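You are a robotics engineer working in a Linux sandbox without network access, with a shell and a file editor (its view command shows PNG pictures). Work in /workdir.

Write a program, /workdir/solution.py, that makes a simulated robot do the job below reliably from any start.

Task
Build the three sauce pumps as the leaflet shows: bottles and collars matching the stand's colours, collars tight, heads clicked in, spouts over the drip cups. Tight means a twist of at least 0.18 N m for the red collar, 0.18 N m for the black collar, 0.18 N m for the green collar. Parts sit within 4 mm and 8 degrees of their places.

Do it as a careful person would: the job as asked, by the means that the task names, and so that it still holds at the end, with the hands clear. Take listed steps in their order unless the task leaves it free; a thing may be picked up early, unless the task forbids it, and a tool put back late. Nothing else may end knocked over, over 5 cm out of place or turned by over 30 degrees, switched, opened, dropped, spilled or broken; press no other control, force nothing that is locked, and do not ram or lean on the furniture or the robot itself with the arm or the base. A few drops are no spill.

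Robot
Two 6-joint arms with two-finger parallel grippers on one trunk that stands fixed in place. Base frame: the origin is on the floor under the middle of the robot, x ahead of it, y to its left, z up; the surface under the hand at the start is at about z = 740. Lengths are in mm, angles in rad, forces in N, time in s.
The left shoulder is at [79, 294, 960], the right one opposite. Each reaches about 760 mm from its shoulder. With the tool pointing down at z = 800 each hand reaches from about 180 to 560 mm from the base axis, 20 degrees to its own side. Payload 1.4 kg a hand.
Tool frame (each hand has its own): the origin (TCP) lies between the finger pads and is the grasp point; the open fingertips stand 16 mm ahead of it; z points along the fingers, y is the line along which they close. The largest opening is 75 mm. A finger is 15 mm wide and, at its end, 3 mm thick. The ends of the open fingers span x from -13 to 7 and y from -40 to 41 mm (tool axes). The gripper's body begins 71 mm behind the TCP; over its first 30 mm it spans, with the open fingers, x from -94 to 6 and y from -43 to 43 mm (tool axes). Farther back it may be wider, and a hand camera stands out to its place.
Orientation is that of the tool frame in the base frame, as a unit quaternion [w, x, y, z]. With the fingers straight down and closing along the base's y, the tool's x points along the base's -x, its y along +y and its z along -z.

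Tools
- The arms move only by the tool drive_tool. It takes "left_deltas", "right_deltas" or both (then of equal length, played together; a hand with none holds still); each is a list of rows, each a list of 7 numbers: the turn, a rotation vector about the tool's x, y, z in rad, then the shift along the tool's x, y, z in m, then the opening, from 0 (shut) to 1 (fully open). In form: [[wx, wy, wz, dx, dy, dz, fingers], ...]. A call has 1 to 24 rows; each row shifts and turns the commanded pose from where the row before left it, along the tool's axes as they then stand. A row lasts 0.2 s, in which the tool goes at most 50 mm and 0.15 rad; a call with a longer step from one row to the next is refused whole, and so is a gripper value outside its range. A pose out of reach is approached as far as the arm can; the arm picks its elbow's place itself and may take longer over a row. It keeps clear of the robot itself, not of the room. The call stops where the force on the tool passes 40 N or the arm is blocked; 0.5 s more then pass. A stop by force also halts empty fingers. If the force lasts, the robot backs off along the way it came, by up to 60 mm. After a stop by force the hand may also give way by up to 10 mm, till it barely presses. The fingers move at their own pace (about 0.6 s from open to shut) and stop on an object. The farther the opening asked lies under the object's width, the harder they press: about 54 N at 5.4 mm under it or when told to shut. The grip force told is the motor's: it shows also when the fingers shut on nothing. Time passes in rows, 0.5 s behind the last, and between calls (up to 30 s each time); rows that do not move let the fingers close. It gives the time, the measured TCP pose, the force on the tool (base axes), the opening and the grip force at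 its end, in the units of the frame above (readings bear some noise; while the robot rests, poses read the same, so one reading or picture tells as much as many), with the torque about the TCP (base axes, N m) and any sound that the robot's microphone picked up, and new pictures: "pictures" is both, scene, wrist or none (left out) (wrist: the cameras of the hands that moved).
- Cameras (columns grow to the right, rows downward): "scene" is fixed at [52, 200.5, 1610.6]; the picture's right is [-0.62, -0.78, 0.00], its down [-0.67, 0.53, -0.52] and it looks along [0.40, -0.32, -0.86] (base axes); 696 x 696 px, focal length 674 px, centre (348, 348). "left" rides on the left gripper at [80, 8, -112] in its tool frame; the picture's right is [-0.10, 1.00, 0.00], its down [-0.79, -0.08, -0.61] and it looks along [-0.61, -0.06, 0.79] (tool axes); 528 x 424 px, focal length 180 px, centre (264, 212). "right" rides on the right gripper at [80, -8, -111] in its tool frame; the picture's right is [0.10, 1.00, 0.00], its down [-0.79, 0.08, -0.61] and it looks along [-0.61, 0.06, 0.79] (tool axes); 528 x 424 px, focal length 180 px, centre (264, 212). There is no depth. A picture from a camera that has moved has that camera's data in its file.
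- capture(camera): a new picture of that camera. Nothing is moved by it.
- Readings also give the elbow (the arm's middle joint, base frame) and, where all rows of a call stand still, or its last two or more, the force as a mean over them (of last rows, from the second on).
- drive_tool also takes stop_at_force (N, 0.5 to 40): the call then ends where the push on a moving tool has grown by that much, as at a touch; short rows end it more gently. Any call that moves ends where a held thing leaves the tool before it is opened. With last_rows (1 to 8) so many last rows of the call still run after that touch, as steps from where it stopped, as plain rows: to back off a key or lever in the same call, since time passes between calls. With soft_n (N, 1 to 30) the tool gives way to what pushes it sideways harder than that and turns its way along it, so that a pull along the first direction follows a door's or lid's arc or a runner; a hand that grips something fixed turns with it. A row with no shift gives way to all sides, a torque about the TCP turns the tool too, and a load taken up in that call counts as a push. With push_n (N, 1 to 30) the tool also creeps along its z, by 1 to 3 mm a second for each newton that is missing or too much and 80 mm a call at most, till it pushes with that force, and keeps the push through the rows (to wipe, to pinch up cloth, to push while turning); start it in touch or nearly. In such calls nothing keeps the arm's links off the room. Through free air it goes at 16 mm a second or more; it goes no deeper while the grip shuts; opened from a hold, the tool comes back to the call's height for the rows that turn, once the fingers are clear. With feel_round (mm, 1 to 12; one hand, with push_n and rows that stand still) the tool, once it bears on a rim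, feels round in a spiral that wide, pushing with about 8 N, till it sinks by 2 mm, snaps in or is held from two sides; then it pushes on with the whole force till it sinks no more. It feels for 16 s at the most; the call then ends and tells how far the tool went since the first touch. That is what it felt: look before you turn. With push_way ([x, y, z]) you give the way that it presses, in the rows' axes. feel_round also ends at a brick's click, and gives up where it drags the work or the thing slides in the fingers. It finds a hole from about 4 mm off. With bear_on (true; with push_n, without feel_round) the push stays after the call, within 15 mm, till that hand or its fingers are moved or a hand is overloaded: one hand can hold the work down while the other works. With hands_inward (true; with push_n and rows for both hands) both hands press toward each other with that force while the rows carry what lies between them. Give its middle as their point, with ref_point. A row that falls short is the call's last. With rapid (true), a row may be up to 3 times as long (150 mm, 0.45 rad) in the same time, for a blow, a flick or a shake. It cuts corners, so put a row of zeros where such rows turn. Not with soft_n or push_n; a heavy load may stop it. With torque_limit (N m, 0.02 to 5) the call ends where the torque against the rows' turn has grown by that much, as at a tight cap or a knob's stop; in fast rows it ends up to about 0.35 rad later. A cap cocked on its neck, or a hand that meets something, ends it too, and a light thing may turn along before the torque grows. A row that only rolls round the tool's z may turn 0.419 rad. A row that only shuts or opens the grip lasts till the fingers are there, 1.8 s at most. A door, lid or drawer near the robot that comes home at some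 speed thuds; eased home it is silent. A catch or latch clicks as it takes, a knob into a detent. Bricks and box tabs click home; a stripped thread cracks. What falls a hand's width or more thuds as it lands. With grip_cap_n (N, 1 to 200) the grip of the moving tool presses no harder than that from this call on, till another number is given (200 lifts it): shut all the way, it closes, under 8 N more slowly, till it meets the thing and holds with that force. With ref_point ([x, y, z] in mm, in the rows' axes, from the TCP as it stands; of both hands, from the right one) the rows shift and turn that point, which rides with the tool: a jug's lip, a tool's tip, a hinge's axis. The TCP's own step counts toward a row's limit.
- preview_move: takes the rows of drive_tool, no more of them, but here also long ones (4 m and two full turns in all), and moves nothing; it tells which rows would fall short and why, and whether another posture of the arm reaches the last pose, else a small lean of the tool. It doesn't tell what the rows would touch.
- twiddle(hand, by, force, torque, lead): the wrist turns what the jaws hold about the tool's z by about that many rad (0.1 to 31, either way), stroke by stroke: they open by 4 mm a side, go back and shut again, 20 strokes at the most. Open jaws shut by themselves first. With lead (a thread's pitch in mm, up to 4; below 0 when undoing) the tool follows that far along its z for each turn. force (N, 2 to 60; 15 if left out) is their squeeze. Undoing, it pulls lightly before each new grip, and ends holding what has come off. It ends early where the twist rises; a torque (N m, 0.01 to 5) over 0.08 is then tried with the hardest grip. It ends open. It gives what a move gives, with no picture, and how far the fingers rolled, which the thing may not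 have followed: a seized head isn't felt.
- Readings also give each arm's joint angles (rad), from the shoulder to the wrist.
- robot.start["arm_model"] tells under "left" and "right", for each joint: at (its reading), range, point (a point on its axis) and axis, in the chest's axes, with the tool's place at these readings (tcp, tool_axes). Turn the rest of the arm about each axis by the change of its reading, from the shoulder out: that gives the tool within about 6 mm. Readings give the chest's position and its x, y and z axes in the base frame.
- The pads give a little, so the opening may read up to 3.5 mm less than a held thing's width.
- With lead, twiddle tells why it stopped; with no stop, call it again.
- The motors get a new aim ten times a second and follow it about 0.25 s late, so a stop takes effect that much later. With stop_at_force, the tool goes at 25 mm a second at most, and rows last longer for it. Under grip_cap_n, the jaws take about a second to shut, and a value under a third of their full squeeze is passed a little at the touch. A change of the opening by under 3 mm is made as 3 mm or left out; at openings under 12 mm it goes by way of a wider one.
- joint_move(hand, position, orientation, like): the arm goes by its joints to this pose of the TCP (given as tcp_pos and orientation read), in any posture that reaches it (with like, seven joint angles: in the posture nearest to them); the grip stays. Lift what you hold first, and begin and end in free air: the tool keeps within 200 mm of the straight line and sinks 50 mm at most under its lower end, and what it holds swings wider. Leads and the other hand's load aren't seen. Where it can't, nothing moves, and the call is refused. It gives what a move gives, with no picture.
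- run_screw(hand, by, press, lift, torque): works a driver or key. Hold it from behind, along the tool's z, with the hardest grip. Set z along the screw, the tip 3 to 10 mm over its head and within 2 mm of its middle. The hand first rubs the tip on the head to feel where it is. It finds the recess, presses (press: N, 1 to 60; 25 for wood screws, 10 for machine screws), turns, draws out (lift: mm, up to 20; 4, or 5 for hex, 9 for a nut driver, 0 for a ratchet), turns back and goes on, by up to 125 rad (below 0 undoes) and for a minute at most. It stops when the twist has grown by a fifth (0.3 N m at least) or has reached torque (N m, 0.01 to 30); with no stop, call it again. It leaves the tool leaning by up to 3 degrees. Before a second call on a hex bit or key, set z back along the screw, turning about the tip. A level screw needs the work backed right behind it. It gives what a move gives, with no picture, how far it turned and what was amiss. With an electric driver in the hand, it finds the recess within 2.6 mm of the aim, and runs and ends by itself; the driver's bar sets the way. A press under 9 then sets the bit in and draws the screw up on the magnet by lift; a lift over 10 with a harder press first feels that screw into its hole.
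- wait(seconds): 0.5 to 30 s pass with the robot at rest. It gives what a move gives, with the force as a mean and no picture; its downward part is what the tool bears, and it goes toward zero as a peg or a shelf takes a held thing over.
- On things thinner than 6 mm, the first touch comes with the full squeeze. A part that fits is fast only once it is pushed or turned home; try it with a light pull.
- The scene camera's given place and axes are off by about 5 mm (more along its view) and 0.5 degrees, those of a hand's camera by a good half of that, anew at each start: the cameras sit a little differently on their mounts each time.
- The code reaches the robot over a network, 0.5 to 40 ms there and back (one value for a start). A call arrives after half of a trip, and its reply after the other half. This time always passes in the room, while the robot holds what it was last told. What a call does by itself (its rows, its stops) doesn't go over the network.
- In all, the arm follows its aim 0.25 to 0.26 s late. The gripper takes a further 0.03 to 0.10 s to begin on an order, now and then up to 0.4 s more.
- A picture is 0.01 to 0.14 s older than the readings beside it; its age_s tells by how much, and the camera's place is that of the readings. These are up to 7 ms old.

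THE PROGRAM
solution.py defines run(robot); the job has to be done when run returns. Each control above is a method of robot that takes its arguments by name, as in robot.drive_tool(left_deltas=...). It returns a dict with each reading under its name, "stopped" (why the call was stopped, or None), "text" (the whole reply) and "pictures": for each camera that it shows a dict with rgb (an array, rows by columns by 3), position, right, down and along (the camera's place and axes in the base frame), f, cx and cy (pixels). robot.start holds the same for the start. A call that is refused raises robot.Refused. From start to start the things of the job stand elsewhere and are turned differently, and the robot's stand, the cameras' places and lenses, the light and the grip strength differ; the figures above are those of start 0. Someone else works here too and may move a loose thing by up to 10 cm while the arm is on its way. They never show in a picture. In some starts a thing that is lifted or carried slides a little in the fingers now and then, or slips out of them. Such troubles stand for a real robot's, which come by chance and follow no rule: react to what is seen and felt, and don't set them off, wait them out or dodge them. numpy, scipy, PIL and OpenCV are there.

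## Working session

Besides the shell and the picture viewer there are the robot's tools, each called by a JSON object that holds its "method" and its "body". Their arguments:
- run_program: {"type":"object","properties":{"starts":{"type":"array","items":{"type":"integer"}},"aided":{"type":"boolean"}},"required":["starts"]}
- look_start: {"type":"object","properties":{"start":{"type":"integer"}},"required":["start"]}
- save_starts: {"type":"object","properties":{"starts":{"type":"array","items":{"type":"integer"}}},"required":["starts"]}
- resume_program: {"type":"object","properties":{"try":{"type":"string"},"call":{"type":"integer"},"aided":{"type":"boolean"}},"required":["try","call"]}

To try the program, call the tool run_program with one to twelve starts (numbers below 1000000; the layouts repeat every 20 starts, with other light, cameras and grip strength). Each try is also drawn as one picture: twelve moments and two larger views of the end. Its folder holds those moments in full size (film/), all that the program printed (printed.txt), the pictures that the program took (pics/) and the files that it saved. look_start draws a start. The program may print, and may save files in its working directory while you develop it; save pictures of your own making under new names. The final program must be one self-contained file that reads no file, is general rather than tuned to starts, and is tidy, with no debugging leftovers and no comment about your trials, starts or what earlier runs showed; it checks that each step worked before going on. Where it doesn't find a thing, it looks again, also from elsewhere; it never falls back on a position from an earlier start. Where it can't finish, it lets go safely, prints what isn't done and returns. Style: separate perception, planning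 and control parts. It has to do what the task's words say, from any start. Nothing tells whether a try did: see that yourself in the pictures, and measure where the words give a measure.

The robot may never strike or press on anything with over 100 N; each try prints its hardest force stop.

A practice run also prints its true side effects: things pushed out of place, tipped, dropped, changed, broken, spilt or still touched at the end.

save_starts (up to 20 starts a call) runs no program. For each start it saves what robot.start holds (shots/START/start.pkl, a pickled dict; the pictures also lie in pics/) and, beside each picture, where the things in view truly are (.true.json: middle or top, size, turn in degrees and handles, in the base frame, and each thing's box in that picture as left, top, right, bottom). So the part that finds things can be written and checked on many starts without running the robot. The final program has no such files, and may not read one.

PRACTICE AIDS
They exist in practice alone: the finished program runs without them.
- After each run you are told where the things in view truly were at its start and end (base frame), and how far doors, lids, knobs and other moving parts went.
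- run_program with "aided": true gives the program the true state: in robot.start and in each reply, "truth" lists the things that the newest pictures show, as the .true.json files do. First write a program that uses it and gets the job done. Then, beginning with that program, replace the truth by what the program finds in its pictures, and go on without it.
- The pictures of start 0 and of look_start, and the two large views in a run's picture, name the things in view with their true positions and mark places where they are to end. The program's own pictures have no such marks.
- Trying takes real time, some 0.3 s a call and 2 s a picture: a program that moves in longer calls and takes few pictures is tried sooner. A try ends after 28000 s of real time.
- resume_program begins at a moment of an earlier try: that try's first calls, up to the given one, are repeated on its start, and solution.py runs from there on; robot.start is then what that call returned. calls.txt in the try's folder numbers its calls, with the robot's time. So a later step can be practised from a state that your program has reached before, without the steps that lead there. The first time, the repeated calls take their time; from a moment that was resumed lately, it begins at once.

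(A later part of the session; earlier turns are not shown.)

```bash
cd /workdir
sed -n 1,21p solution.py; sed -n 3500,3746p solution.py
```

```text
"""Builds three sauce pumps in their stand, in the leaflet's order.

The file runs from the bottom layer up: geometry, models, perception, planning, control and the job itself.
Lengths are in mm, angles in rad and forces in N. Poses are 4 x 4 matrices, in the frame of the board that carries the
stand unless a name says otherwise.
"""
import copy
import heapq
import itertools
import re
from collections import Counter
from dataclasses import dataclass, replace

import cv2
import numpy as np
from scipy import ndimage
from scipy.linalg import block_diag
from scipy.sparse.csgraph import dijkstra
from scipy.spatial import ConvexHull
from scipy.spatial.transform import Rotation

                self.control.release(arm, arm.opening + 10)
            path = work_free(Space.of(self.world, arm), arm.q, 25)
            if len(path) > 1:
                self.control.follow(arm, path, CREEP_PACE)


# ======================================================================================================================
# The job
# ======================================================================================================================

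MOST_SETBACKS = 9


def lies_far_back(part):
    """Whether a part is behind the rack or behind the board."""
    return part.middle[0] > (RACK_X + 10 if part.middle[1] < -80 else BOARD_HALF[0] - 10)


def lies_in_the_boards_way(part):
    """Whether the board, slid toward the robot, would push or drag a part toward the table's edge."""
    corners = apply(part.pose, part.kind.corners)
    leans_on_it = corners[:, 2].min() < TABLE_Z / 2 and (ground(corners) == 0).any() and part.middle[0] < 60
    return part.middle[1] < 250 and (corners[:, 0].min() < -BOARD_HALF[0] or leans_on_it)


def setback_of(action, *arguments):
    """Runs an action and gives its setback, if any. A fit or a plan that breaks down is one too."""
    try:
        action(*arguments)
    except Setback as setback:
        return setback
    except (ArithmeticError, LookupError, ValueError) as error:
        return Setback(repr(error))
    return None


class Job:
    def __init__(self, robot):
        first = robot.start["pictures"]["scene"]
        self.world = World(find_board(View(first, picture_pose(first))))
        self.control = Controller(robot, self.world)
        self.lookout = Lookout(self.control, np.random.default_rng(0))
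        self.hands = Hands(self.lookout)
        self.setbacks = Counter()
        self.farthest_tow = min(-self.world.base_pose[0, 3] - 330, 155)

    def undone(self):
        """The name and the pump of each part that is not done, in the leaflet's order."""
        parts = {task: self.world.seated(*task) for task in itertools.product(FITTINGS, STATION_Y)}
        return [task for task, part in parts.items() if part is None or not is_done(part)]

    def next_task(self):
        """Within a step, the pump that is farthest from the parts comes first, and one that gave trouble last."""
        undone = self.undone()
        given_up = {colour for name, colour in undone if self.setbacks[name, colour] >= MOST_SETBACKS}
        tasks = [task for task in undone if task[1] not in given_up]
        tasks = [task for task in tasks if task[0] == tasks[0][0]]
        side = sum(np.sign(part.middle[1]) for part in self.world.loose() if tasks and part.kind.name == tasks[0][0])
        return min(tasks, key=lambda task: (self.setbacks[task] // 2, side * STATION_Y[task[1]]), default=None)

    def choose(self, name, colour):
        """A router for the part that is best put in next."""
        def suits(part):
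            return part.suits(name, colour) and part.station is None

        def router_for(part, ignoring=()):
            return self.hands.router(part, berths_in_pump(self.world, part, colour), ignoring)

        for part in [arm.held for arm in self.world.arms if arm.held]:
            if suits(part) and self.setbacks[name, colour] % 2:
                return router_for(part)
        self.empty_hands()
        if not any(map(suits, self.world.parts)):
            self.lookout.search()
        parts = sorted(filter(suits, self.world.parts), key=lambda part: part.middle[0] - 3 * part.middle[2])
        if not parts:
            self.world.doubted.clear()
            raise Setback(f"no {name} is to be seen")
        if not all(self.world.stack(name, colour)):
            raise Setback(f"the {colour} pump has come apart")
        return self.easiest(parts, router_for, self.setbacks[name, colour])

    def easiest(self, parts, router_for, setbacks):
        """The router for one of these parts. If all are hard to get at, what is in the way of one is moved first."""
        plans = []
        for router in map(router_for, parts):
            plans.append((router.plan_taking()[0], router))
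            if plans[-1][0] < REGRASP_COST:
                break
        cost, router = min(plans, key=lambda plan: plan[0])
        if cost < AWKWARD_COST + 12 - 4 * setbacks:
            return router
        for part, other in itertools.product(parts, self.world.loose()):
            if other is not part and other.distance(apply(part.pose, part.skin), 70).min() < 70:
                if router_for(part, [other]).plan_taking()[0] < min(cost - 4, AWKWARD_COST + 4):
                    self.hands.set_aside(other, part.middle)
                    return router_for(part)
        for part in filter(lies_far_back, parts):
            if self.world.board_shift() < self.farthest_tow - 20:
                self.draw_board_near(part)
                return router_for(part)
        if cost < NO_WAY:
            return router
        if setbacks % 2:
            self.world.forget(parts[0])
        raise Setback(f"no {parts[0].kind} can be taken", parts[0].middle)

    def draw_board_near(self, part):
        """Slides the board toward the robot, till what is on it no longer keeps the hand from a part on the table."""
        for other in filter(lies_in_the_boards_way, self.world.loose()):
            self.hands.set_aside(other)
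        self.hands.tow_board(-self.farthest_tow * EX, lambda: self.hands.router(part).cost_of_taking() < 4.5)

    def put_board_back(self):
        """One pull undoes the one that drew the board near, and a short one more sets the stand exactly."""
        def stand_is_back():
            return self.world.board_shift(STAND_MIDDLE) < 1.6

        for lead, point, tolerance in ((None, RACK_MIDDLE, 10), (STAND_MIDDLE, STAND_MIDDLE, 2.5)):
            hands_free = not any(arm.held for arm in self.world.arms)
            if self.world.board_shift(point) > tolerance and self.setbacks["board"] < 6 and hands_free:
                self.setbacks["board"] += 1
                self.attempt(self.hands.tow_board, np.zeros(3), stand_is_back, lead)

    def make_way(self):
        """Picks up early, and sets aside, each part that the pumps would put out of reach once they stand."""
        foreseen = [Part(kind, upright((POCKET_X, y, FITTINGS[kind.name].seat)))
                    for y in STATION_Y.values() for kind in (BOTTLES["red"], TUBE)]

        def shut_in(part):
            by_the_stand = part in self.world.parts and abs(part.middle[1]) < 195 and part.middle[0] > 0
            return (by_the_stand and part.kind.name not in ("drip cup", "bottle")
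                    and self.hands.router(part, foreseen=foreseen).cost_of_taking() > 5)

        def router_for(part, ignoring=()):
            return self.hands.router(part, ignoring=ignoring).aim_at_free_places()

        def fetch(part, setbacks):
            self.empty_hands()
            if part in self.world.parts:
                self.hands.put_down(self.hands.carry(self.easiest([part], router_for, setbacks)))

        for setbacks in range(3):
            parts = sorted(self.world.loose(), key=lambda part: part.middle[0])
            fetched = [self.attempt(fetch, part, setbacks) for part in parts if shut_in(part)]
            if all(fetched):
                break

    def empty_hands(self):
        """Sets aside what the hands hold. What cannot be carried anywhere is put down where it is."""
        for arm in self.world.arms:
            for _ in range(3):
                if arm.held:
                    self.attempt(self.hands.set_aside, arm.held)
            if arm.held:
                self.hands.lower_and_let_go(arm)

    def level_cups(self):
        """A cup that lies askew on its ring turns in the fingers as they shut, so it is first put down on the flat."""
        for part in self.world.loose():
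            if part.kind is CUP and ground(part.middle) == PLATE_Z:
                self.empty_hands()
                self.hands.set_aside(part)

    def do(self, name, colour):
        part = self.world.seated(name, colour)
        if part is None:
            if name == CUP.name:
                self.attempt(self.level_cups)
            self.hands.insert(self.hands.carry(self.choose(name, colour)), colour)
        else:
            self.empty_hands()
            fasten = self.hands.click_in if part.kind is HEAD else self.hands.tighten
            if part in self.world.parts:
                fasten(part)

    def attempt(self, action, *arguments):
        """Tells whether an action came off, and recovers if not."""
        setback = setback_of(action, *arguments)
        if setback:
            self.recover(setback)
        return not setback

    def regroup(self, place):
        """Gets the hands clear, and takes stock about a place if there is one."""
        self.hands.come_free()
        if place is not None and not any(arm.held for arm in self.world.arms):
            self.lookout.search(place)

    def recover(self, setback):
        """Takes stock where the trouble was; a part that is lost meanwhile is looked for instead."""
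        for _ in range(3):
            further = setback_of(self.regroup, setback.place)
            if not further:
                break
            setback = setback if further.place is None else further

    def build(self):
        while task := self.next_task():
            if not self.attempt(self.do, *task):
                self.setbacks[task] += 1
            elif not any(map(lies_far_back, self.world.loose())):
                self.put_board_back()

    def audit(self):
        """Looks over the stand once more; what has got out of place counts as not done."""
        shown = [part for part in self.world.parts if part.station and part.kind in (CUP, HEAD)]
        if shown:
            views = self.lookout.look_around(np.array([part.middle for part in shown]), 2, (220, 290))
            above = self.lookout.look_from_above()
            for part in shown:
                if part in self.world.parts:
                    self.attempt(self.hands.confirm, part, best_views(views, part, 2) + [above])

    def complete(self):
        for _ in range(3):
            self.build()
            self.put_board_back()
            self.attempt(self.audit)
            if self.next_task() is None:
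                break

    def persist(self, action, *arguments):
        """Tells whether an action came off within three attempts."""
        return any(self.attempt(action, *arguments) for _ in range(3))

    def finish(self):
        """Leaves nothing in the hands and the hands clear, and tells what is not done."""
        self.persist(self.empty_hands)
        for arm in self.world.arms:
            self.persist(self.control.park, arm)
        for name, colour in self.undone():
            print(f"Not done: the {name} of the {colour} pump.")
        if self.world.board_shift(STAND_MIDDLE) > 4:
            print("Not done: the stand is not back in its place.")
        if not self.undone():
            print("All three pumps are built.")

    def run(self):
        if self.persist(self.lookout.survey):
            self.make_way()
            self.complete()
        self.finish()


def run(robot):
    Job(robot).run()
```

{"method": "run_program", "body": {"starts": [304,305,306,307,308,309,310,311,312,313,314,315], "aided": false}}

```text
start 304: the program ran to its end; ended at 1389 s after 1048 calls; force stops 0; side effects: none; picture: runs/060_start304/film.png
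truly, at the start (base frame, mm): red bottle middle [478.0, 79.0, 802.0], turned -90.0 degrees; pump tube middle [642.0, -292.0, 752.0], turned -157.0 degrees; spring middle [498.0, -299.0, 768.0], turned 34.0 degrees; drip cup middle [259.0, -123.0, 750.0], turned 154.0 degrees; black bottle middle [562.0, 43.0, 802.0], turned -28.0 degrees; pump tube middle [521.0, -380.0, 762.0], turned 41.0 degrees; spring middle [363.0, -294.0, 768.0], turned -147.0 degrees; drip cup middle [273.0, 40.0, 757.0], turned -103.0 degrees; green bottle middle [673.0, 142.0, 767.0], turned 5.0 degrees; pump tube middle [443.0, -442.0, 762.0], turned 175.0 degrees; spring middle [350.0, -471.0, 768.0], turned 52.0 degrees; drip cup middle [500.0, 193.0, 760.0], turned -150.0 degrees; red collar middle [349.0, 16.0, 758.0], turned -89.0 degrees; pump head middle [302.0, -247.0, 760.0], turned 110.0 degrees; black collar middle [412.0, 191.0, 758.0], turned 174.0 degrees; pump head middle [333.0, -368.0, 760.0], turned -111.0 degrees
truly, at the end (base frame, mm): red bottle middle [496.0, -59.0, 810.0], turned 0.0 degrees; pump tube middle [496.0, -219.0, 828.0], turned -39.0 degrees; drip cup middle [429.0, -140.0, 768.0], turned -74.0 degrees; black bottle middle [495.0, -140.0, 810.0], turned -90.0 degrees; pump tube middle [495.0, -140.0, 828.0], turned 10.0 degrees; spring middle [496.0, -140.0, 882.0], turned -172.0 degrees; drip cup middle [429.0, -220.0, 768.0], turned 18.0 degrees; green bottle middle [495.0, -219.0, 810.0], turned 90.0 degrees; pump tube middle [496.0, -60.0, 828.0], turned 138.0 degrees; spring middle [497.0, -59.0, 882.0], turned 63.0 degrees; drip cup middle [429.0, -60.0, 768.0], turned 20.0 degrees; red collar middle [496.0, -59.0, 858.0], turned -162.0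 degrees; pump head middle [467.0, -58.0, 897.0], turned -92.0 degrees; black collar middle [495.0, -140.0, 858.0], turned -123.0 degrees; pump head middle [467.0, -219.0, 897.0], turned -90.0 degrees; green collar middle [495.0, -219.0, 858.0], turned 53.0 degrees
All three pumps are built.

start 305: the program ran to its end; ended at 1219 s after 981 calls; force stops 0; side effects: none; picture: runs/060_start305/film.png
truly, at the start (base frame, mm): red bottle middle [443.0, 9.0, 802.0], turned -75.0 degrees; pump tube middle [574.0, -320.0, 762.0], turned 28.0 degrees; spring middle [363.0, -357.0, 768.0], turned -47.0 degrees; drip cup middle [255.0, -173.0, 750.0], turned -115.0 degrees; black bottle middle [576.0, -58.0, 802.0], turned 159.0 degrees; pump tube middle [475.0, -465.0, 761.0], turned -29.0 degrees; spring middle [578.0, -270.0, 768.0], turned 110.0 degrees; drip cup middle [308.0, 79.0, 760.0], turned 65.0 degrees; green bottle middle [569.0, 91.0, 802.0], turned 21.0 degrees; pump tube middle [478.0, -540.0, 762.0], turned 99.0 degrees; spring middle [427.0, -584.0, 768.0], turned 82.0 degrees; drip cup middle [303.0, 2.0, 760.0], turned -2.0 degrees; red collar middle [424.0, -64.0, 758.0], turned -17.0 degrees; pump head middle [366.0, -423.0, 760.0], turned 32.0 degrees; black collar middle [331.0, -152.0, 758.0], turned 35.0 degrees; pump head middle [297.0, -514.0, 755.0], turned -133.0 degrees
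truly, at the end (base frame, mm): red bottle middle [496.0, -159.0, 810.0], turned -90.0 degrees; pump tube middle [496.0, -160.0, 828.0], turned 29.0 degrees; spring middle [496.0, -160.0, 882.0], turned 137.0 degrees; drip cup middle [429.0, -320.0, 768.0], turned -75.0 degrees; black bottle middle [495.0, -240.0, 810.0], turned 89.0 degrees; pump tube middle [496.0, -240.0, 828.0], turned 141.0 degrees; spring middle [495.0, -319.0, 882.0], turned 2.0 degrees; drip cup middle [429.0, -160.0, 768.0], turned -144.0 degrees; green bottle middle [495.0, -319.0, 810.0], turned 1.0 degrees; pump tube middle [495.0, -319.0, 828.0], turned 91.0 degrees; drip cup middle [429.0, -240.0, 768.0], turned -152.0 degrees; red collar middle [496.0, -159.0, 858.0], turned 134.0 degrees; pump head middle [466.0, -239.0, 897.0], turned -93.0 degrees; black collar middle [495.0, -240.0, 858.0], turned -179.0 degrees; pump head middle [467.0, -160.0, 897.0], turned -91.0 degrees; green collar middle [495.0, -319.0, 858.0], turned 170.0 degrees
All three pumps are built.

start 306: the program ran to its end; ended at 1689 s after 1337 calls; force stops 0; side effects: none; picture: runs/060_start306/film.png
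truly, at the start (base frame, mm): red bottle middle [523.0, 59.0, 802.0], turned 139.0 degrees; pump tube middle [529.0, -278.0, 761.0], turned 55.0 degrees; spring middle [441.0, -303.0, 768.0], turned 111.0 degrees; drip cup middle [634.0, -85.0, 760.0], turned -45.0 degrees; black bottle middle [610.0, 60.0, 802.0], turned -90.0 degrees; pump tube middle [556.0, -391.0, 762.0], turned 103.0 degrees; spring middle [681.0, -418.0, 758.0], turned 24.0 degrees; drip cup middle [354.0, 24.0, 760.0], turned 11.0 degrees; green bottle middle [723.0, 155.0, 767.0], turned 179.0 degrees; pump tube middle [596.0, -517.0, 755.0], turned 56.0 degrees; spring middle [417.0, -494.0, 768.0], turned -130.0 degrees; drip cup middle [339.0, -119.0, 760.0], turned -48.0 degrees; red collar middle [573.0, 205.0, 758.0], turned 97.0 degrees; pump head middle [638.0, -245.0, 760.0], turned -82.0 degrees; black collar middle [320.0, 139.0, 755.0], turned -116.0 degrees; pump head middle [338.0, -197.0, 754.0], turned 106.0 degrees
truly, at the end (base frame, mm): red bottle middle [547.0, -61.0, 810.0], turned 89.0 degrees; pump tube middle [548.0, -61.0, 828.0], turned -105.0 degrees; spring middle [547.0, -141.0, 882.0], turned -17.0 degrees; drip cup middle [481.0, -60.0, 768.0], turned -84.0 degrees; black bottle middle [547.0, -142.0, 810.0], turned 179.0 degrees; pump tube middle [546.0, -220.0, 828.0], turned 169.0 degrees; spring middle [547.0, -220.0, 882.0], turned 98.0 degrees; drip cup middle [481.0, -141.0, 768.0], turned -172.0 degrees; green bottle middle [546.0, -220.0, 810.0], turned 0.0 degrees; pump tube middle [546.0, -141.0, 828.0], turned 139.0 degrees; spring middle [549.0, -61.0, 882.0], turned 147.0 degrees; drip cup middle [479.0, -221.0, 768.0], turned -178.0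 degrees; red collar middle [547.0, -61.0, 858.0], turned -165.0 degrees; pump head middle [517.0, -141.0, 897.0], turned -91.0 degrees; black collar middle [547.0, -142.0, 858.0], turned -18.0 degrees; pump head middle [519.0, -60.0, 897.0], turned -92.0 degrees
All three pumps are built.

start 307: the program ran to its end; ended at 1425 s after 1133 calls; force stops 0; side effects: none; picture: runs/060_start307/film.png
truly, at the start (base frame, mm): red bottle middle [481.0, -21.0, 802.0], turned -9.0 degrees; pump tube middle [549.0, -350.0, 815.0], turned 98.0 degrees; spring middle [611.0, -392.0, 758.0], turned 75.0 degrees; drip cup middle [333.0, -77.0, 760.0], turned -93.0 degrees; black bottle middle [565.0, 35.0, 802.0], turned 127.0 degrees; pump tube middle [276.0, -357.0, 755.0], turned 103.0 degrees; spring middle [558.0, -302.0, 768.0], turned 61.0 degrees; drip cup middle [263.0, -66.0, 755.0], turned 66.0 degrees; green bottle middle [508.0, 146.0, 802.0], turned -78.0 degrees; pump tube middle [517.0, -467.0, 762.0], turned 32.0 degrees; spring middle [362.0, -589.0, 758.0], turned 109.0 degrees; drip cup middle [376.0, 57.0, 760.0], turned 114.0 degrees; red collar middle [293.0, 15.0, 758.0], turned 42.0 degrees; pump head middle [326.0, -278.0, 760.0], turned -179.0 degrees; black collar middle [293.0, -165.0, 758.0], turned -112.0 degrees; pump head middle [375.0, -386.0, 760.0], turned -29.0 degrees
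truly, at the end (base frame, mm): red bottle middle [496.0, -112.0, 810.0], turned 0.0 degrees; pump tube middle [496.0, -113.0, 828.0], turned -20.0 degrees; spring middle [496.0, -272.0, 882.0], turned -135.0 degrees; drip cup middle [429.0, -192.0, 768.0], turned -99.0 degrees; black bottle middle [496.0, -192.0, 810.0], turned 89.0 degrees; pump tube middle [495.0, -272.0, 828.0], turned -63.0 degrees; spring middle [496.0, -193.0, 882.0], turned 85.0 degrees; drip cup middle [430.0, -272.0, 768.0], turned -120.0 degrees; green bottle middle [496.0, -272.0, 810.0], turned -89.0 degrees; pump tube middle [496.0, -193.0, 828.0], turned 175.0 degrees; spring middle [497.0, -113.0, 882.0], turned -163.0 degrees; drip cup middle [429.0, -112.0, 768.0], turned 97.0 degrees; red collar middle [496.0, -112.0, 858.0], turned 71.0 degrees; pump head middle [466.0, -272.0, 897.0], turned -90.0 degrees; black collar middle [496.0, -192.0, 858.0], turned 114.0 degrees; pump head middle [467.0, -192.0, 897.0], turned -91.0 degrees
All three pumps are built.

start 308: the program ran to its end; ended at 1472 s after 1180 calls; force stops 0; side effects: none; picture: runs/060_start308/film.png
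truly, at the start (base frame, mm): red bottle middle [498.0, 57.0, 802.0], turned -103.0 degrees; pump tube middle [654.0, -407.0, 755.0], turned 27.0 degrees; spring middle [668.0, -314.0, 753.0], turned 139.0 degrees; drip cup middle [365.0, -180.0, 760.0], turned -90.0 degrees; black bottle middle [601.0, -18.0, 802.0], turned 72.0 degrees; pump tube middle [664.0, -247.0, 752.0], turned -25.0 degrees; spring middle [405.0, -364.0, 768.0], turned 25.0 degrees; drip cup middle [390.0, -91.0, 760.0], turned -19.0 degrees; green bottle middle [683.0, 77.0, 792.0], turned 1.0 degrees; pump tube middle [615.0, -550.0, 816.0], turned -90.0 degrees; spring middle [551.0, -649.0, 758.0], turned 138.0 degrees; drip cup middle [325.0, -10.0, 758.0], turned -87.0 degrees; red collar middle [349.0, 55.0, 758.0], turned -10.0 degrees; pump head middle [384.0, -413.0, 760.0], turned -23.0 degrees; black collar middle [464.0, -73.0, 758.0], turned 18.0 degrees; pump head middle [392.0, -274.0, 760.0], turned 84.0 degrees
truly, at the end (base frame, mm): red bottle middle [546.0, -159.0, 810.0], turned -180.0 degrees; pump tube middle [547.0, -239.0, 828.0], turned 61.0 degrees; spring middle [545.0, -320.0, 882.0], turned -114.0 degrees; drip cup middle [479.0, -240.0, 768.0], turned 147.0 degrees; black bottle middle [546.0, -239.0, 810.0], turned 0.0 degrees; pump tube middle [545.0, -320.0, 828.0], turned -89.0 degrees; drip cup middle [480.0, -160.0, 768.0], turned -169.0 degrees; green bottle middle [546.0, -320.0, 810.0], turned 0.0 degrees; pump tube middle [546.0, -160.0, 828.0], turned -88.0 degrees; spring middle [547.0, -239.0, 882.0], turned 137.0 degrees; drip cup middle [479.0, -320.0, 768.0], turned 111.0 degrees; red collar middle [546.0, -159.0, 858.0], turned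 -89.0 degrees; pump head middle [517.0, -159.0, 897.0], turned -92.0 degrees; black collar middle [546.0, -239.0, 858.0], turned 176.0 degrees; pump head middle [517.0, -239.0, 897.0], turned -91.0 degrees; green collar middle [546.0, -320.0, 858.0], turned 37.0 degrees
All three pumps are built.

start 309: the program ran to its end; ended at 1324 s after 1006 calls; force stops 0; side effects: none; picture: runs/060_start309/film.png
truly, at the start (base frame, mm): red bottle middle [309.0, 218.0, 802.0], turned -170.0 degrees; pump tube middle [607.0, -148.0, 755.0], turned 167.0 degrees; spring middle [494.0, -359.0, 768.0], turned -141.0 degrees; drip cup middle [581.0, -3.0, 760.0], turned -76.0 degrees; black bottle middle [468.0, 224.0, 802.0], turned -26.0 degrees; pump tube middle [513.0, -260.0, 765.0], turned 15.0 degrees; spring middle [289.0, -380.0, 768.0], turned 172.0 degrees; drip cup middle [519.0, 102.0, 760.0], turned -113.0 degrees; green bottle middle [554.0, 252.0, 802.0], turned 13.0 degrees; pump tube middle [601.0, -375.0, 755.0], turned 45.0 degrees; spring middle [493.0, -475.0, 758.0], turned -55.0 degrees; drip cup middle [323.0, -53.0, 760.0], turned -131.0 degrees; red collar middle [446.0, 120.0, 758.0], turned -152.0 degrees; pump head middle [341.0, -349.0, 760.0], turned 64.0 degrees; black collar middle [312.0, 137.0, 758.0], turned -36.0 degrees; pump head middle [312.0, -170.0, 759.0], turned -177.0 degrees
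truly, at the end (base frame, mm): red bottle middle [495.0, -10.0, 810.0], turned -90.0 degrees; pump tube middle [495.0, -89.0, 828.0], turned 164.0 degrees; spring middle [496.0, -89.0, 882.0], turned -120.0 degrees; drip cup middle [429.0, -10.0, 768.0], turned -115.0 degrees; black bottle middle [496.0, -89.0, 810.0], turned -90.0 degrees; pump tube middle [495.0, -11.0, 828.0], turned 28.0 degrees; spring middle [495.0, -11.0, 882.0], turned 30.0 degrees; drip cup middle [429.0, -90.0, 768.0], turned -106.0 degrees; green bottle middle [495.0, -170.0, 810.0], turned -90.0 degrees; pump tube middle [494.0, -171.0, 828.0], turned 152.0 degrees; spring middle [495.0, -171.0, 882.0], turned -29.0 degrees; drip cup middle [429.0, -170.0, 768.0], turned 64.0 degrees; red collar middle [495.0, -10.0, 858.0], turned -6.0 degrees; pump head middle [465.0, -10.0, 897.0], turned -91.0 degrees; black collar middle [496.0, -89.0, 858.0], turned 53.0 degrees; pump head middle [466.0, -88.0, 897.0], turned -91.0 degrees
All three pumps are built.

start 310: the program ran to its end; ended at 1319 s after 993 calls; force stops 0; side effects: none; picture: runs/060_start310/film.png
truly, at the start (base frame, mm): red bottle middle [465.0, 10.0, 802.0], turned -90.0 degrees; pump tube middle [422.0, -411.0, 761.0], turned -151.0 degrees; spring middle [446.0, -509.0, 768.0], turned 54.0 degrees; drip cup middle [265.0, -204.0, 755.0], turned 175.0 degrees; black bottle middle [566.0, -15.0, 802.0], turned -85.0 degrees; pump tube middle [609.0, -315.0, 758.0], turned 20.0 degrees; spring middle [364.0, -375.0, 768.0], turned -82.0 degrees; drip cup middle [582.0, -212.0, 760.0], turned 161.0 degrees; green bottle middle [638.0, 79.0, 792.0], turned -32.0 degrees; pump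 tube middle [599.0, -579.0, 758.0], turned -164.0 degrees; spring middle [506.0, -618.0, 758.0], turned 105.0 degrees; drip cup middle [272.0, -52.0, 757.0], turned -138.0 degrees; red collar middle [493.0, -55.0, 758.0], turned 180.0 degrees; pump head middle [313.0, -312.0, 760.0], turned -112.0 degrees; black collar middle [349.0, 106.0, 758.0], turned -90.0 degrees; pump head middle [339.0, -449.0, 760.0], turned -65.0 degrees
truly, at the end (base frame, mm): red bottle middle [496.0, -160.0, 810.0], turned -180.0 degrees; pump tube middle [496.0, -160.0, 828.0], turned 31.0 degrees; spring middle [497.0, -240.0, 882.0], turned 60.0 degrees; drip cup middle [429.0, -240.0, 768.0], turned -116.0 degrees; black bottle middle [496.0, -240.0, 810.0], turned -91.0 degrees; pump tube middle [497.0, -240.0, 828.0], turned -50.0 degrees; spring middle [496.0, -161.0, 882.0], turned -148.0 degrees; drip cup middle [429.0, -160.0, 768.0], turned 121.0 degrees; green bottle middle [496.0, -321.0, 810.0], turned -90.0 degrees; pump tube middle [495.0, -321.0, 828.0], turned 145.0 degrees; drip cup middle [430.0, -320.0, 768.0], turned 95.0 degrees; red collar middle [496.0, -160.0, 858.0], turned -22.0 degrees; pump head middle [466.0, -321.0, 897.0], turned -90.0 degrees; black collar middle [496.0, -240.0, 858.0], turned -127.0 degrees; pump head middle [467.0, -240.0, 897.0], turned -90.0 degrees; green collar middle [496.0, -321.0, 858.0], turned 25.0 degrees
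All three pumps are built.

start 311: the program ran to its end; ended at 1336 s after 1046 calls; force stops 0; side effects: none; picture: runs/060_start311/film.png
truly, at the start (base frame, mm): red bottle middle [460.0, 236.0, 802.0], turned -48.0 degrees; pump tube middle [578.0, -103.0, 761.0], turned 123.0 degrees; spring middle [468.0, -335.0, 768.0], turned -134.0 degrees; drip cup middle [283.0, 4.0, 760.0], turned 136.0 degrees; black bottle middle [559.0, 122.0, 802.0], turned 95.0 degrees; pump tube middle [512.0, -267.0, 762.0], turned 60.0 degrees; spring middle [591.0, -183.0, 768.0], turned -176.0 degrees; drip cup middle [288.0, 215.0, 760.0], turned -121.0 degrees; green bottle middle [641.0, 192.0, 792.0], turned -73.0 degrees; pump tube middle [599.0, -402.0, 755.0], turned 78.0 degrees; spring middle [322.0, -440.0, 768.0], turned 94.0 degrees; drip cup middle [345.0, 108.0, 760.0], turned 152.0 degrees; red collar middle [444.0, 151.0, 758.0], turned -147.0 degrees; pump head middle [292.0, -148.0, 758.0], turned 157.0 degrees; black collar middle [587.0, -38.0, 758.0], turned 116.0 degrees; pump head middle [315.0, -342.0, 759.0], turned -170.0 degrees
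truly, at the end (base frame, mm): red bottle middle [495.0, -10.0, 810.0], turned -90.0 degrees; pump tube middle [494.0, -10.0, 828.0], turned -9.0 degrees; drip cup middle [429.0, -170.0, 768.0], turned -37.0 degrees; black bottle middle [496.0, -89.0, 810.0], turned 89.0 degrees; pump tube middle [495.0, -89.0, 828.0], turned 39.0 degrees; spring middle [497.0, -170.0, 882.0], turned 128.0 degrees; drip cup middle [429.0, -90.0, 768.0], turned 155.0 degrees; green bottle middle [496.0, -169.0, 810.0], turned -91.0 degrees; pump tube middle [496.0, -169.0, 828.0], turned 150.0 degrees; drip cup middle [430.0, -10.0, 768.0], turned -35.0 degrees; red collar middle [495.0, -10.0, 858.0], turned -119.0 degrees; pump head middle [467.0, -169.0, 897.0], turned -91.0 degrees; black collar middle [496.0, -89.0, 858.0], turned 166.0 degrees; pump head middle [465.0, -11.0, 897.0], turned -90.0 degrees; green collar middle [496.0, -169.0, 858.0], turned -98.0 degrees; pump head middle [466.0, -89.0, 897.0], turned -90.0 degrees
All three pumps are built.

start 312: the program ran to its end; ended at 1373 s after 1060 calls; force stops 0; side effects: none; picture: runs/060_start312/film.png
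truly, at the start (base frame, mm): red bottle middle [517.0, 65.0, 802.0], turned 2.0 degrees; pump tube middle [384.0, -270.0, 762.0], turned 169.0 degrees; spring middle [412.0, -367.0, 768.0], turned 125.0 degrees; drip cup middle [635.0, 56.0, 760.0], turned -117.0 degrees; black bottle middle [635.0, -68.0, 802.0], turned -98.0 degrees; pump tube middle [634.0, -228.0, 760.0], turned -54.0 degrees; spring middle [455.0, -321.0, 768.0], turned -36.0 degrees; drip cup middle [365.0, -2.0, 760.0], turned -90.0 degrees; green bottle middle [626.0, 147.0, 802.0], turned 57.0 degrees; pump tube middle [615.0, -450.0, 816.0], turned -90.0 degrees; spring middle [554.0, -484.0, 768.0], turned -61.0 degrees; drip cup middle [317.0, 145.0, 756.0], turned -29.0 degrees; red collar middle [419.0, 85.0, 758.0], turned -157.0 degrees; pump head middle [568.0, -400.0, 760.0], turned -87.0 degrees; black collar middle [305.0, 7.0, 748.0], turned -104.0 degrees; pump head middle [345.0, -355.0, 755.0], turned -140.0 degrees
truly, at the end (base frame, mm): red bottle middle [547.0, -60.0, 810.0], turned 0.0 degrees; pump tube middle [546.0, -141.0, 828.0], turned 54.0 degrees; spring middle [547.0, -60.0, 882.0], turned 4.0 degrees; drip cup middle [480.0, -60.0, 768.0], turned 174.0 degrees; black bottle middle [546.0, -141.0, 810.0], turned -90.0 degrees; pump tube middle [547.0, -60.0, 828.0], turned -37.0 degrees; spring middle [546.0, -141.0, 882.0], turned -19.0 degrees; drip cup middle [480.0, -140.0, 768.0], turned 103.0 degrees; green bottle middle [547.0, -221.0, 810.0], turned 0.0 degrees; pump tube middle [546.0, -221.0, 828.0], turned -116.0 degrees; spring middle [547.0, -221.0, 882.0], turned -147.0 degrees; drip cup middle [480.0, -220.0, 768.0], turned 114.0 degrees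; red collar middle [547.0, -60.0, 858.0], turned -142.0 degrees; pump head middle [518.0, -59.0, 897.0], turned -92.0 degrees; black collar middle [546.0, -141.0, 858.0], turned -25.0 degrees; pump head middle [517.0, -221.0, 897.0], turned -91.0 degrees
All three pumps are built.

start 313: the program ran to its end; ended at 1494 s after 1144 calls; force stops 0; side effects: none; picture: runs/060_start313/film.png
truly, at the start (base frame, mm): red bottle middle [607.0, -10.0, 802.0], turned -97.0 degrees; pump tube middle [640.0, -204.0, 758.0], turned -34.0 degrees; spring middle [408.0, -286.0, 768.0], turned 145.0 degrees; drip cup middle [318.0, -99.0, 756.0], turned 109.0 degrees; black bottle middle [667.0, 137.0, 799.0], turned -129.0 degrees; pump tube middle [577.0, -435.0, 762.0], turned -125.0 degrees; spring middle [563.0, -340.0, 768.0], turned 178.0 degrees; drip cup middle [393.0, -18.0, 760.0], turned -81.0 degrees; green bottle middle [564.0, 133.0, 802.0], turned -102.0 degrees; pump tube middle [630.0, -549.0, 760.0], turned 97.0 degrees; spring middle [496.0, -590.0, 758.0], turned -15.0 degrees; drip cup middle [323.0, 159.0, 758.0], turned 71.0 degrees; red collar middle [304.0, 36.0, 748.0], turned -75.0 degrees; pump head middle [374.0, -375.0, 760.0], turned 136.0 degrees; black collar middle [478.0, 68.0, 758.0], turned -128.0 degrees; pump head middle [337.0, -219.0, 754.0], turned -154.0 degrees
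truly, at the end (base frame, mm): red bottle middle [546.0, -109.0, 810.0], turned -90.0 degrees; pump tube middle [546.0, -110.0, 828.0], turned 29.0 degrees; spring middle [547.0, -110.0, 882.0], turned -43.0 degrees; drip cup middle [479.0, -190.0, 768.0], turned -104.0 degrees; black bottle middle [546.0, -189.0, 810.0], turned 180.0 degrees; pump tube middle [547.0, -189.0, 828.0], turned 165.0 degrees; drip cup middle [480.0, -110.0, 768.0], turned 91.0 degrees; green bottle middle [546.0, -269.0, 810.0], turned 180.0 degrees; pump tube middle [546.0, -270.0, 828.0], turned 70.0 degrees; spring middle [547.0, -189.0, 882.0], turned 37.0 degrees; drip cup middle [479.0, -270.0, 768.0], turned -82.0 degrees; red collar middle [546.0, -109.0, 858.0], turned 6.0 degrees; pump head middle [516.0, -270.0, 897.0], turned -91.0 degrees; black collar middle [546.0, -189.0, 858.0], turned 147.0 degrees; pump head middle [517.0, -188.0, 897.0], turned -91.0 degrees; green collar middle [546.0, -269.0, 858.0], turned -66.0 degrees
All three pumps are built.

start 314: the program ran to its end; ended at 1403 s after 1199 calls; force stops 0; side effects: none; picture: runs/060_start314/film.png
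truly, at the start (base frame, mm): red bottle middle [520.0, 116.0, 802.0], turned 149.0 degrees; pump tube middle [399.0, -319.0, 762.0], turned -176.0 degrees; spring middle [620.0, -205.0, 768.0], turned 34.0 degrees; drip cup middle [520.0, -26.0, 760.0], turned 85.0 degrees; black bottle middle [623.0, -21.0, 802.0], turned 169.0 degrees; pump tube middle [440.0, -367.0, 762.0], turned 116.0 degrees; spring middle [661.0, -459.0, 758.0], turned 114.0 degrees; drip cup middle [341.0, 141.0, 760.0], turned 86.0 degrees; green bottle middle [642.0, 87.0, 802.0], turned -92.0 degrees; pump tube middle [615.0, -500.0, 816.0], turned -90.0 degrees; spring middle [479.0, -503.0, 768.0], turned 24.0 degrees; drip cup middle [362.0, -150.0, 760.0], turned -9.0 degrees; red collar middle [384.0, -53.0, 758.0], turned 116.0 degrees; pump head middle [322.0, -392.0, 755.0], turned 140.0 degrees; black collar middle [390.0, 69.0, 758.0], turned -10.0 degrees; pump head middle [440.0, -415.0, 760.0], turned 12.0 degrees
truly, at the end (base frame, mm): red bottle middle [547.0, -110.0, 810.0], turned 90.0 degrees; pump tube middle [546.0, -111.0, 828.0], turned 28.0 degrees; spring middle [547.0, -190.0, 882.0], turned 52.0 degrees; drip cup middle [481.0, -110.0, 768.0], turned 78.0 degrees; black bottle middle [547.0, -190.0, 810.0], turned 180.0 degrees; pump tube middle [545.0, -272.0, 828.0], turned 124.0 degrees; spring middle [546.0, -271.0, 882.0], turned -91.0 degrees; drip cup middle [479.0, -270.0, 768.0], turned -109.0 degrees; green bottle middle [546.0, -272.0, 810.0], turned 180.0 degrees; pump tube middle [546.0, -190.0, 828.0], turned -102.0 degrees; spring middle [547.0, -111.0, 882.0], turned 78.0 degrees; drip cup middle [480.0, -190.0, 768.0], turned -134.0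 degrees; red collar middle [547.0, -110.0, 858.0], turned -63.0 degrees; pump head middle [516.0, -272.0, 897.0], turned -90.0 degrees; black collar middle [547.0, -190.0, 858.0], turned -99.0 degrees; pump head middle [517.0, -111.0, 897.0], turned -90.0 degrees
All three pumps are built.

start 315: the program ran to its end; ended at 1731 s after 1259 calls; force stops 0; side effects: none; picture: runs/060_start315/film.png
truly, at the start (base frame, mm): red bottle middle [548.0, 156.0, 802.0], turned 59.0 degrees; pump tube middle [346.0, -277.0, 762.0], turned 112.0 degrees; spring middle [385.0, -356.0, 768.0], turned 54.0 degrees; drip cup middle [257.0, -123.0, 750.0], turned -129.0 degrees; black bottle middle [424.0, 99.0, 802.0], turned 28.0 degrees; pump tube middle [565.0, -395.0, 816.0], turned -90.0 degrees; spring middle [611.0, -409.0, 758.0], turned -177.0 degrees; drip cup middle [341.0, 16.0, 760.0], turned -26.0 degrees; green bottle middle [638.0, 201.0, 792.0], turned 170.0 degrees; pump tube middle [565.0, -450.0, 816.0], turned -90.0 degrees; spring middle [362.0, -486.0, 768.0], turned 73.0 degrees; drip cup middle [259.0, 66.0, 750.0], turned 15.0 degrees; red collar middle [300.0, 141.0, 758.0], turned 37.0 degrees; pump head middle [322.0, -199.0, 760.0], turned 170.0 degrees; black collar middle [463.0, 201.0, 758.0], turned -60.0 degrees; pump head middle [485.0, -316.0, 760.0], turned -38.0 degrees
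truly, at the end (base frame, mm): red bottle middle [495.0, -61.0, 810.0], turned -1.0 degrees; pump tube middle [496.0, -61.0, 828.0], turned 45.0 degrees; spring middle [496.0, -141.0, 882.0], turned -43.0 degrees; drip cup middle [428.0, -219.0, 768.0], turned 13.0 degrees; black bottle middle [495.0, -141.0, 810.0], turned -1.0 degrees; pump tube middle [495.0, -141.0, 828.0], turned -75.0 degrees; spring middle [494.0, -219.0, 882.0], turned -154.0 degrees; drip cup middle [430.0, -59.0, 768.0], turned -170.0 degrees; green bottle middle [494.0, -220.0, 810.0], turned 88.0 degrees; pump tube middle [494.0, -219.0, 828.0], turned -80.0 degrees; spring middle [496.0, -62.0, 882.0], turned -79.0 degrees; drip cup middle [429.0, -139.0, 768.0], turned 146.0 degrees; red collar middle [495.0, -61.0, 858.0], turned 166.0 degrees; pump head middle [466.0, -140.0, 897.0], turned -90.0 degrees; black collar middle [495.0, -141.0, 858.0], turned 38.0 degrees; pump head middle [467.0, -60.0, 897.0], turned -93.0 degrees
All three pumps are built.
```

```bash
cd /workdir && cmp solution.py snap/final_060.py && cat dev/ends.py && python dev/ends.py 060 && ls runs/060_start304 runs/060_start304/film && cat runs/060_start304/printed.txt | cut -c1-300 | head; head -5 runs/060_start304/calls.txt | cut -c1-300; cat dev/springs.py; cat dev/calls_pics.py
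```

```text
"""ends.py RUN: the last two hand pictures (audit) of each try, side by side"""
import sys,glob,cv2,numpy as np,os
rows=[]
for r in sorted(glob.glob(f'/workdir/runs/{sys.argv[1]}_*')):
    f=[p for p in sorted(glob.glob(r+'/pics/*'),key=lambda p:int(os.path.basename(p).split('_')[0])) if not p.endswith('json') and 'scene' not in p][-2:]
    best=None
    for p in f:
        im=cv2.imread(p); a=im.astype(int)
        m=((a[...,1]-a[...,2]>22)&(a[...,1]-a[...,0]>22))
        if best is None or m.sum()>best[0]: best=(m.sum(),im,m)
    _,im,m=best
    a=im.astype(int); y=(a[...,2]-a[...,0]>60)&(abs(a[...,2]-a[...,1])<40)
    n,l,s,c=cv2.connectedComponentsWithStats(m.astype(np.uint8)); g=c[1+s[1:,4].argmax()]
    ys,xs=np.nonzero(y); near=np.hypot(xs-g[0],ys-g[1])<170
    cx,cy=(0.6*np.array([xs[near].mean(),ys[near].mean()])+0.4*g) if near.any() else g
    t=cv2.getRectSubPix(im,(220,220),(float(cx),float(cy))); t=cv2.resize(t,(400,400),interpolation=cv2.INTER_CUBIC)
    cv2.putText(t,r.split('start')[1],(5,20),0,0.7,(255,0,255),2); rows.append(t)
while len(rows)%4: rows.append(0*rows[0])
cv2.imwrite('/workdir/pics/m.png',np.vstack([np.hstack(rows[k:k+4]) for k in range(0,len(rows),4)]))
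runs/060_start304:
calls.txt
film
film.png
pics
printed.txt
solution.py

runs/060_start304/film:
00_0s.png
01_162s.png
02_313s.png
03_490s.png
04_677s.png
05_840s.png
06_922s.png
07_1117s.png
08_1211s.png
09_1315s.png
10_1346s.png
11_1389s.png
All three pumps are built.
1 1.0 s drive_tool
2 1.9 s drive_tool
3 1.9 s capture
4 3.1 s drive_tool
5 4.0 s drive_tool
"springs.py RUN: the last 'sits' picture of each seated spring -> pics/m.png"
import sys,glob,re,cv2,numpy as np
rows=[]
for r in sorted(glob.glob(f'/workdir/runs/{sys.argv[1]}_*')):
    last={}
    for l in open(r+'/out.txt'):
        m=re.match(r'\[\s*(\d+).*mouth (\w+) \[(.+)\]',l)
        if m and glob.glob(f'{r}/dbg/{int(m.group(1)):04d}_*_sits.jpg'): last[m.group(2)]=int(m.group(1))
    for c in ('red','black','green'):
        im=np.zeros((170,170,3),np.uint8)
        if c in last:
            a=cv2.imread(sorted(glob.glob(f'{r}/dbg/{last[c]:04d}_*_sits.jpg'))[-1]); h,w=a.shape[:2]
            im=cv2.resize(a[h//5:-h//5,w//5:-w//5],(170,170),interpolation=cv2.INTER_AREA)
        cv2.putText(im,f"{r[-3:]} {c}",(3,14),0,.45,(0,255,255),1,cv2.LINE_AA); rows.append(im)
rows+=[rows[0]*0]*(-len(rows)%9)
cv2.imwrite('/workdir/pics/m.png',np.vstack([np.hstack(rows[k:k+9]) for k in range(0,len(rows),9)]))
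"calls_pics.py RUN first last cols [camera] [scale]: raw pictures by call number"
from replay import *
run,a,b,cols=sys.argv[1],*map(int,sys.argv[2:5]); cam=sys.argv[5] if len(sys.argv)>5 else ''
F=[(c,f) for c,f in pic_names(run).items() if a<=c<=b and cam in os.path.basename(f)]
ims=[cv2.imread(f+'.png')[...,::-1] for c,f in F]
if cam!='scene': ims=[i[100:524,84:612] if i.shape[0]>500 else i for i in ims]
montage(ims,cols,'/workdir/pics/m.png',float(sys.argv[6]) if len(sys.argv)>6 else min(1.5,1560/ims[0].shape[1]/cols),[str(c) for c,f in F]); print(len(F))
```

View /workdir/pics/m.png

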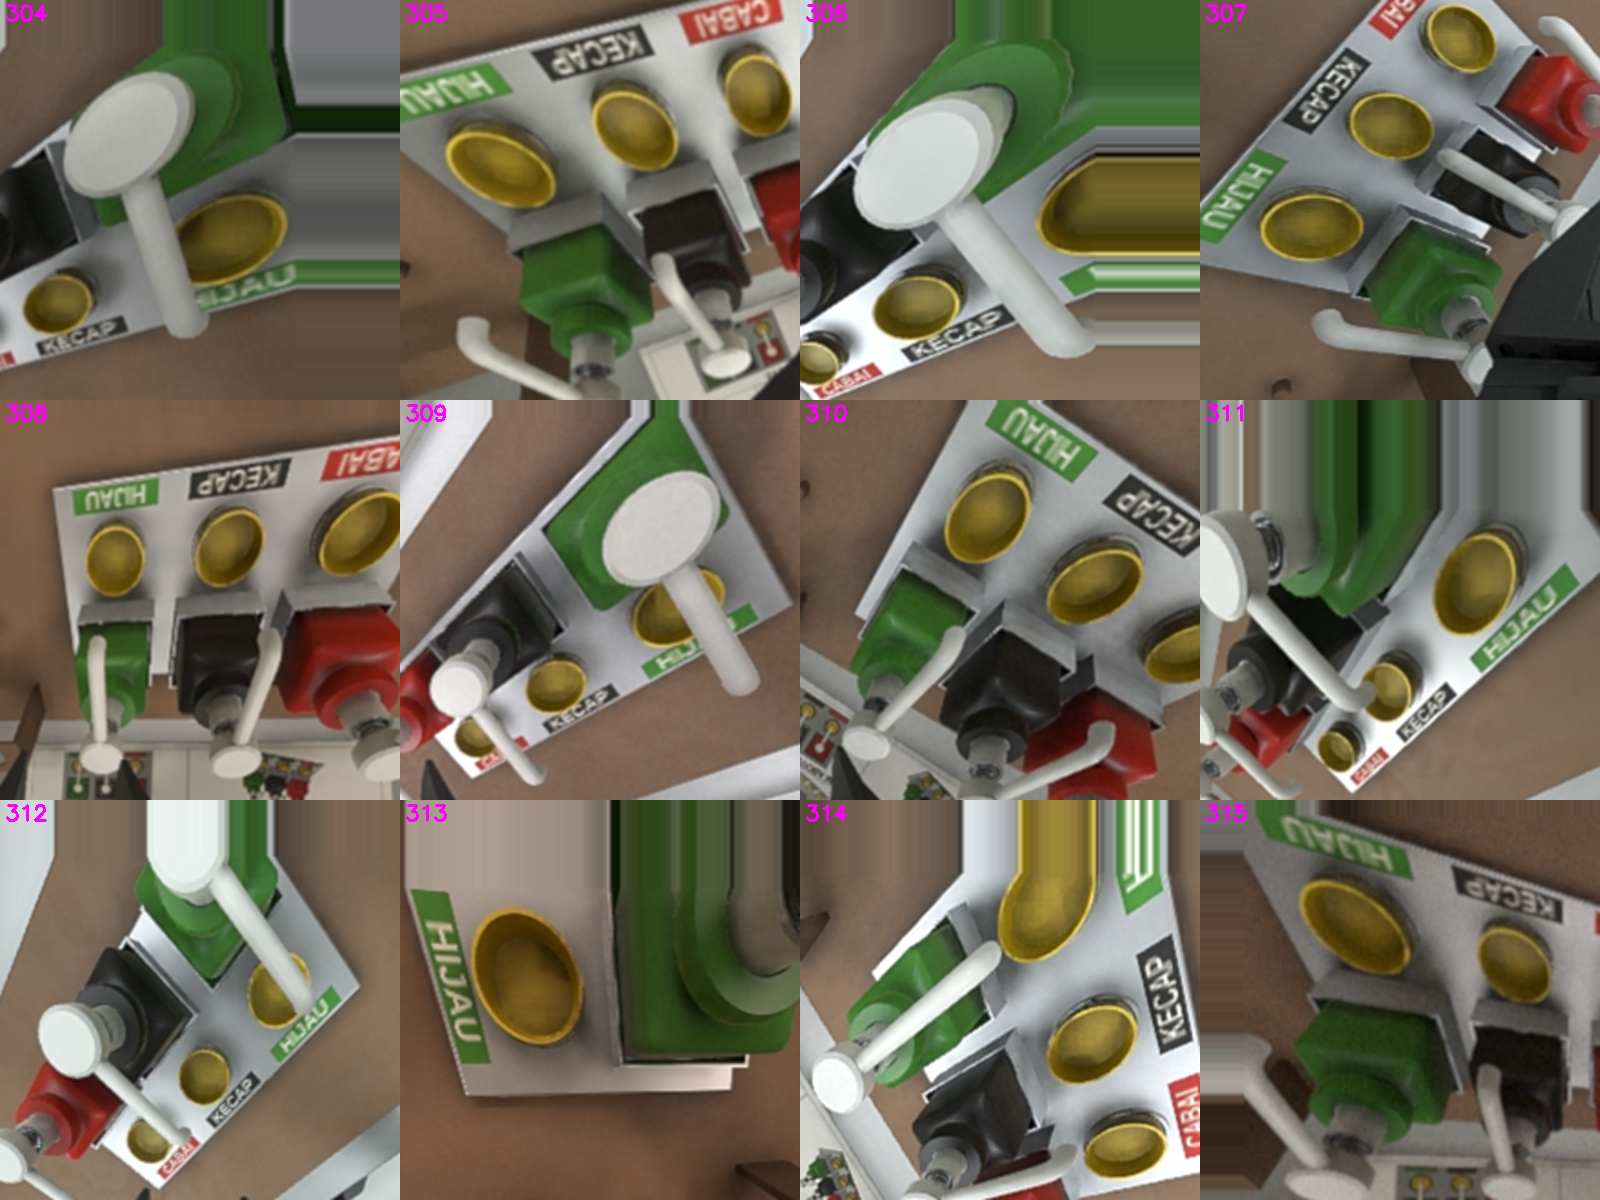

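View /workdir/runs/060_start306/film.png

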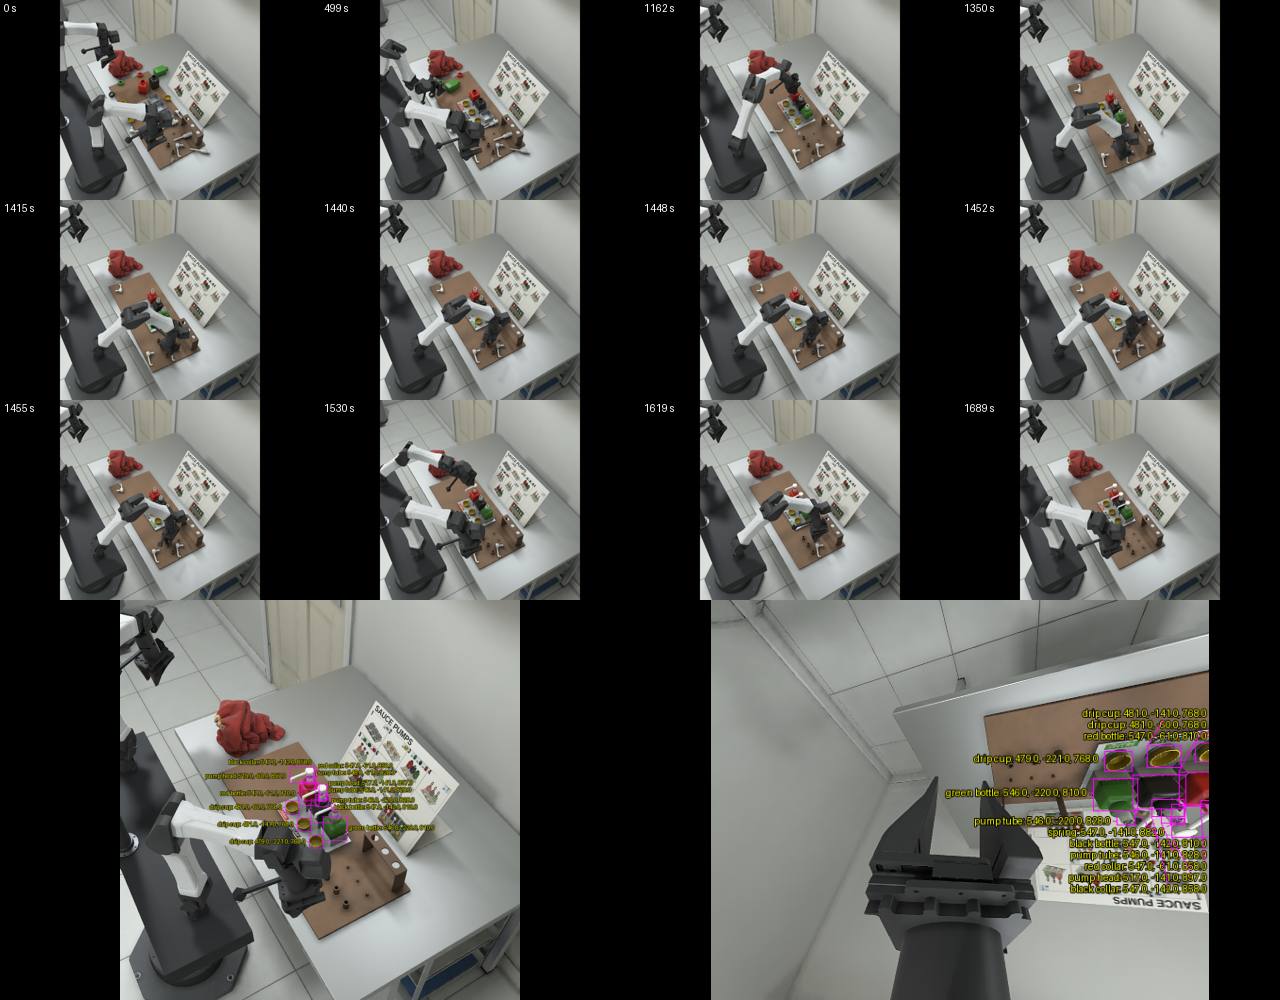

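```bash
cd /workdir && python - <<'E'
import cv2,glob,os
print(cv2.imread('runs/060_start306/film.png').shape, cv2.imread(sorted(glob.glob('runs/060_start306/film/*'))[-1]).shape)
E
ls runs/060_start306/pics | sort -n | tail -8; tail -12 runs/060_start306/calls.txt; cut -d' ' -f4- runs/060_start*/calls.txt | sort | uniq -c | sort -rn | head -20
```

```text
(1000, 1280, 3) (400, 640, 3)
1362_scene.json
1362_scene.png
1364_right.json
1364_right.png
1367_right.json
1367_right.png
1368_scene.json
1368_scene.png
1326 1667.5 s drive_tool
1327 1668.5 s drive_tool
1328 1669.8 s drive_tool
1329 1669.8 s capture
1330 1670.0 s capture
1331 1674.0 s drive_tool
1332 1674.0 s capture
1333 1679.5 s drive_tool
1334 1680.3 s drive_tool
1335 1680.3 s capture
1336 1680.5 s capture
1337 1689.0 s drive_tool
   9048 drive_tool
   4338 capture
```

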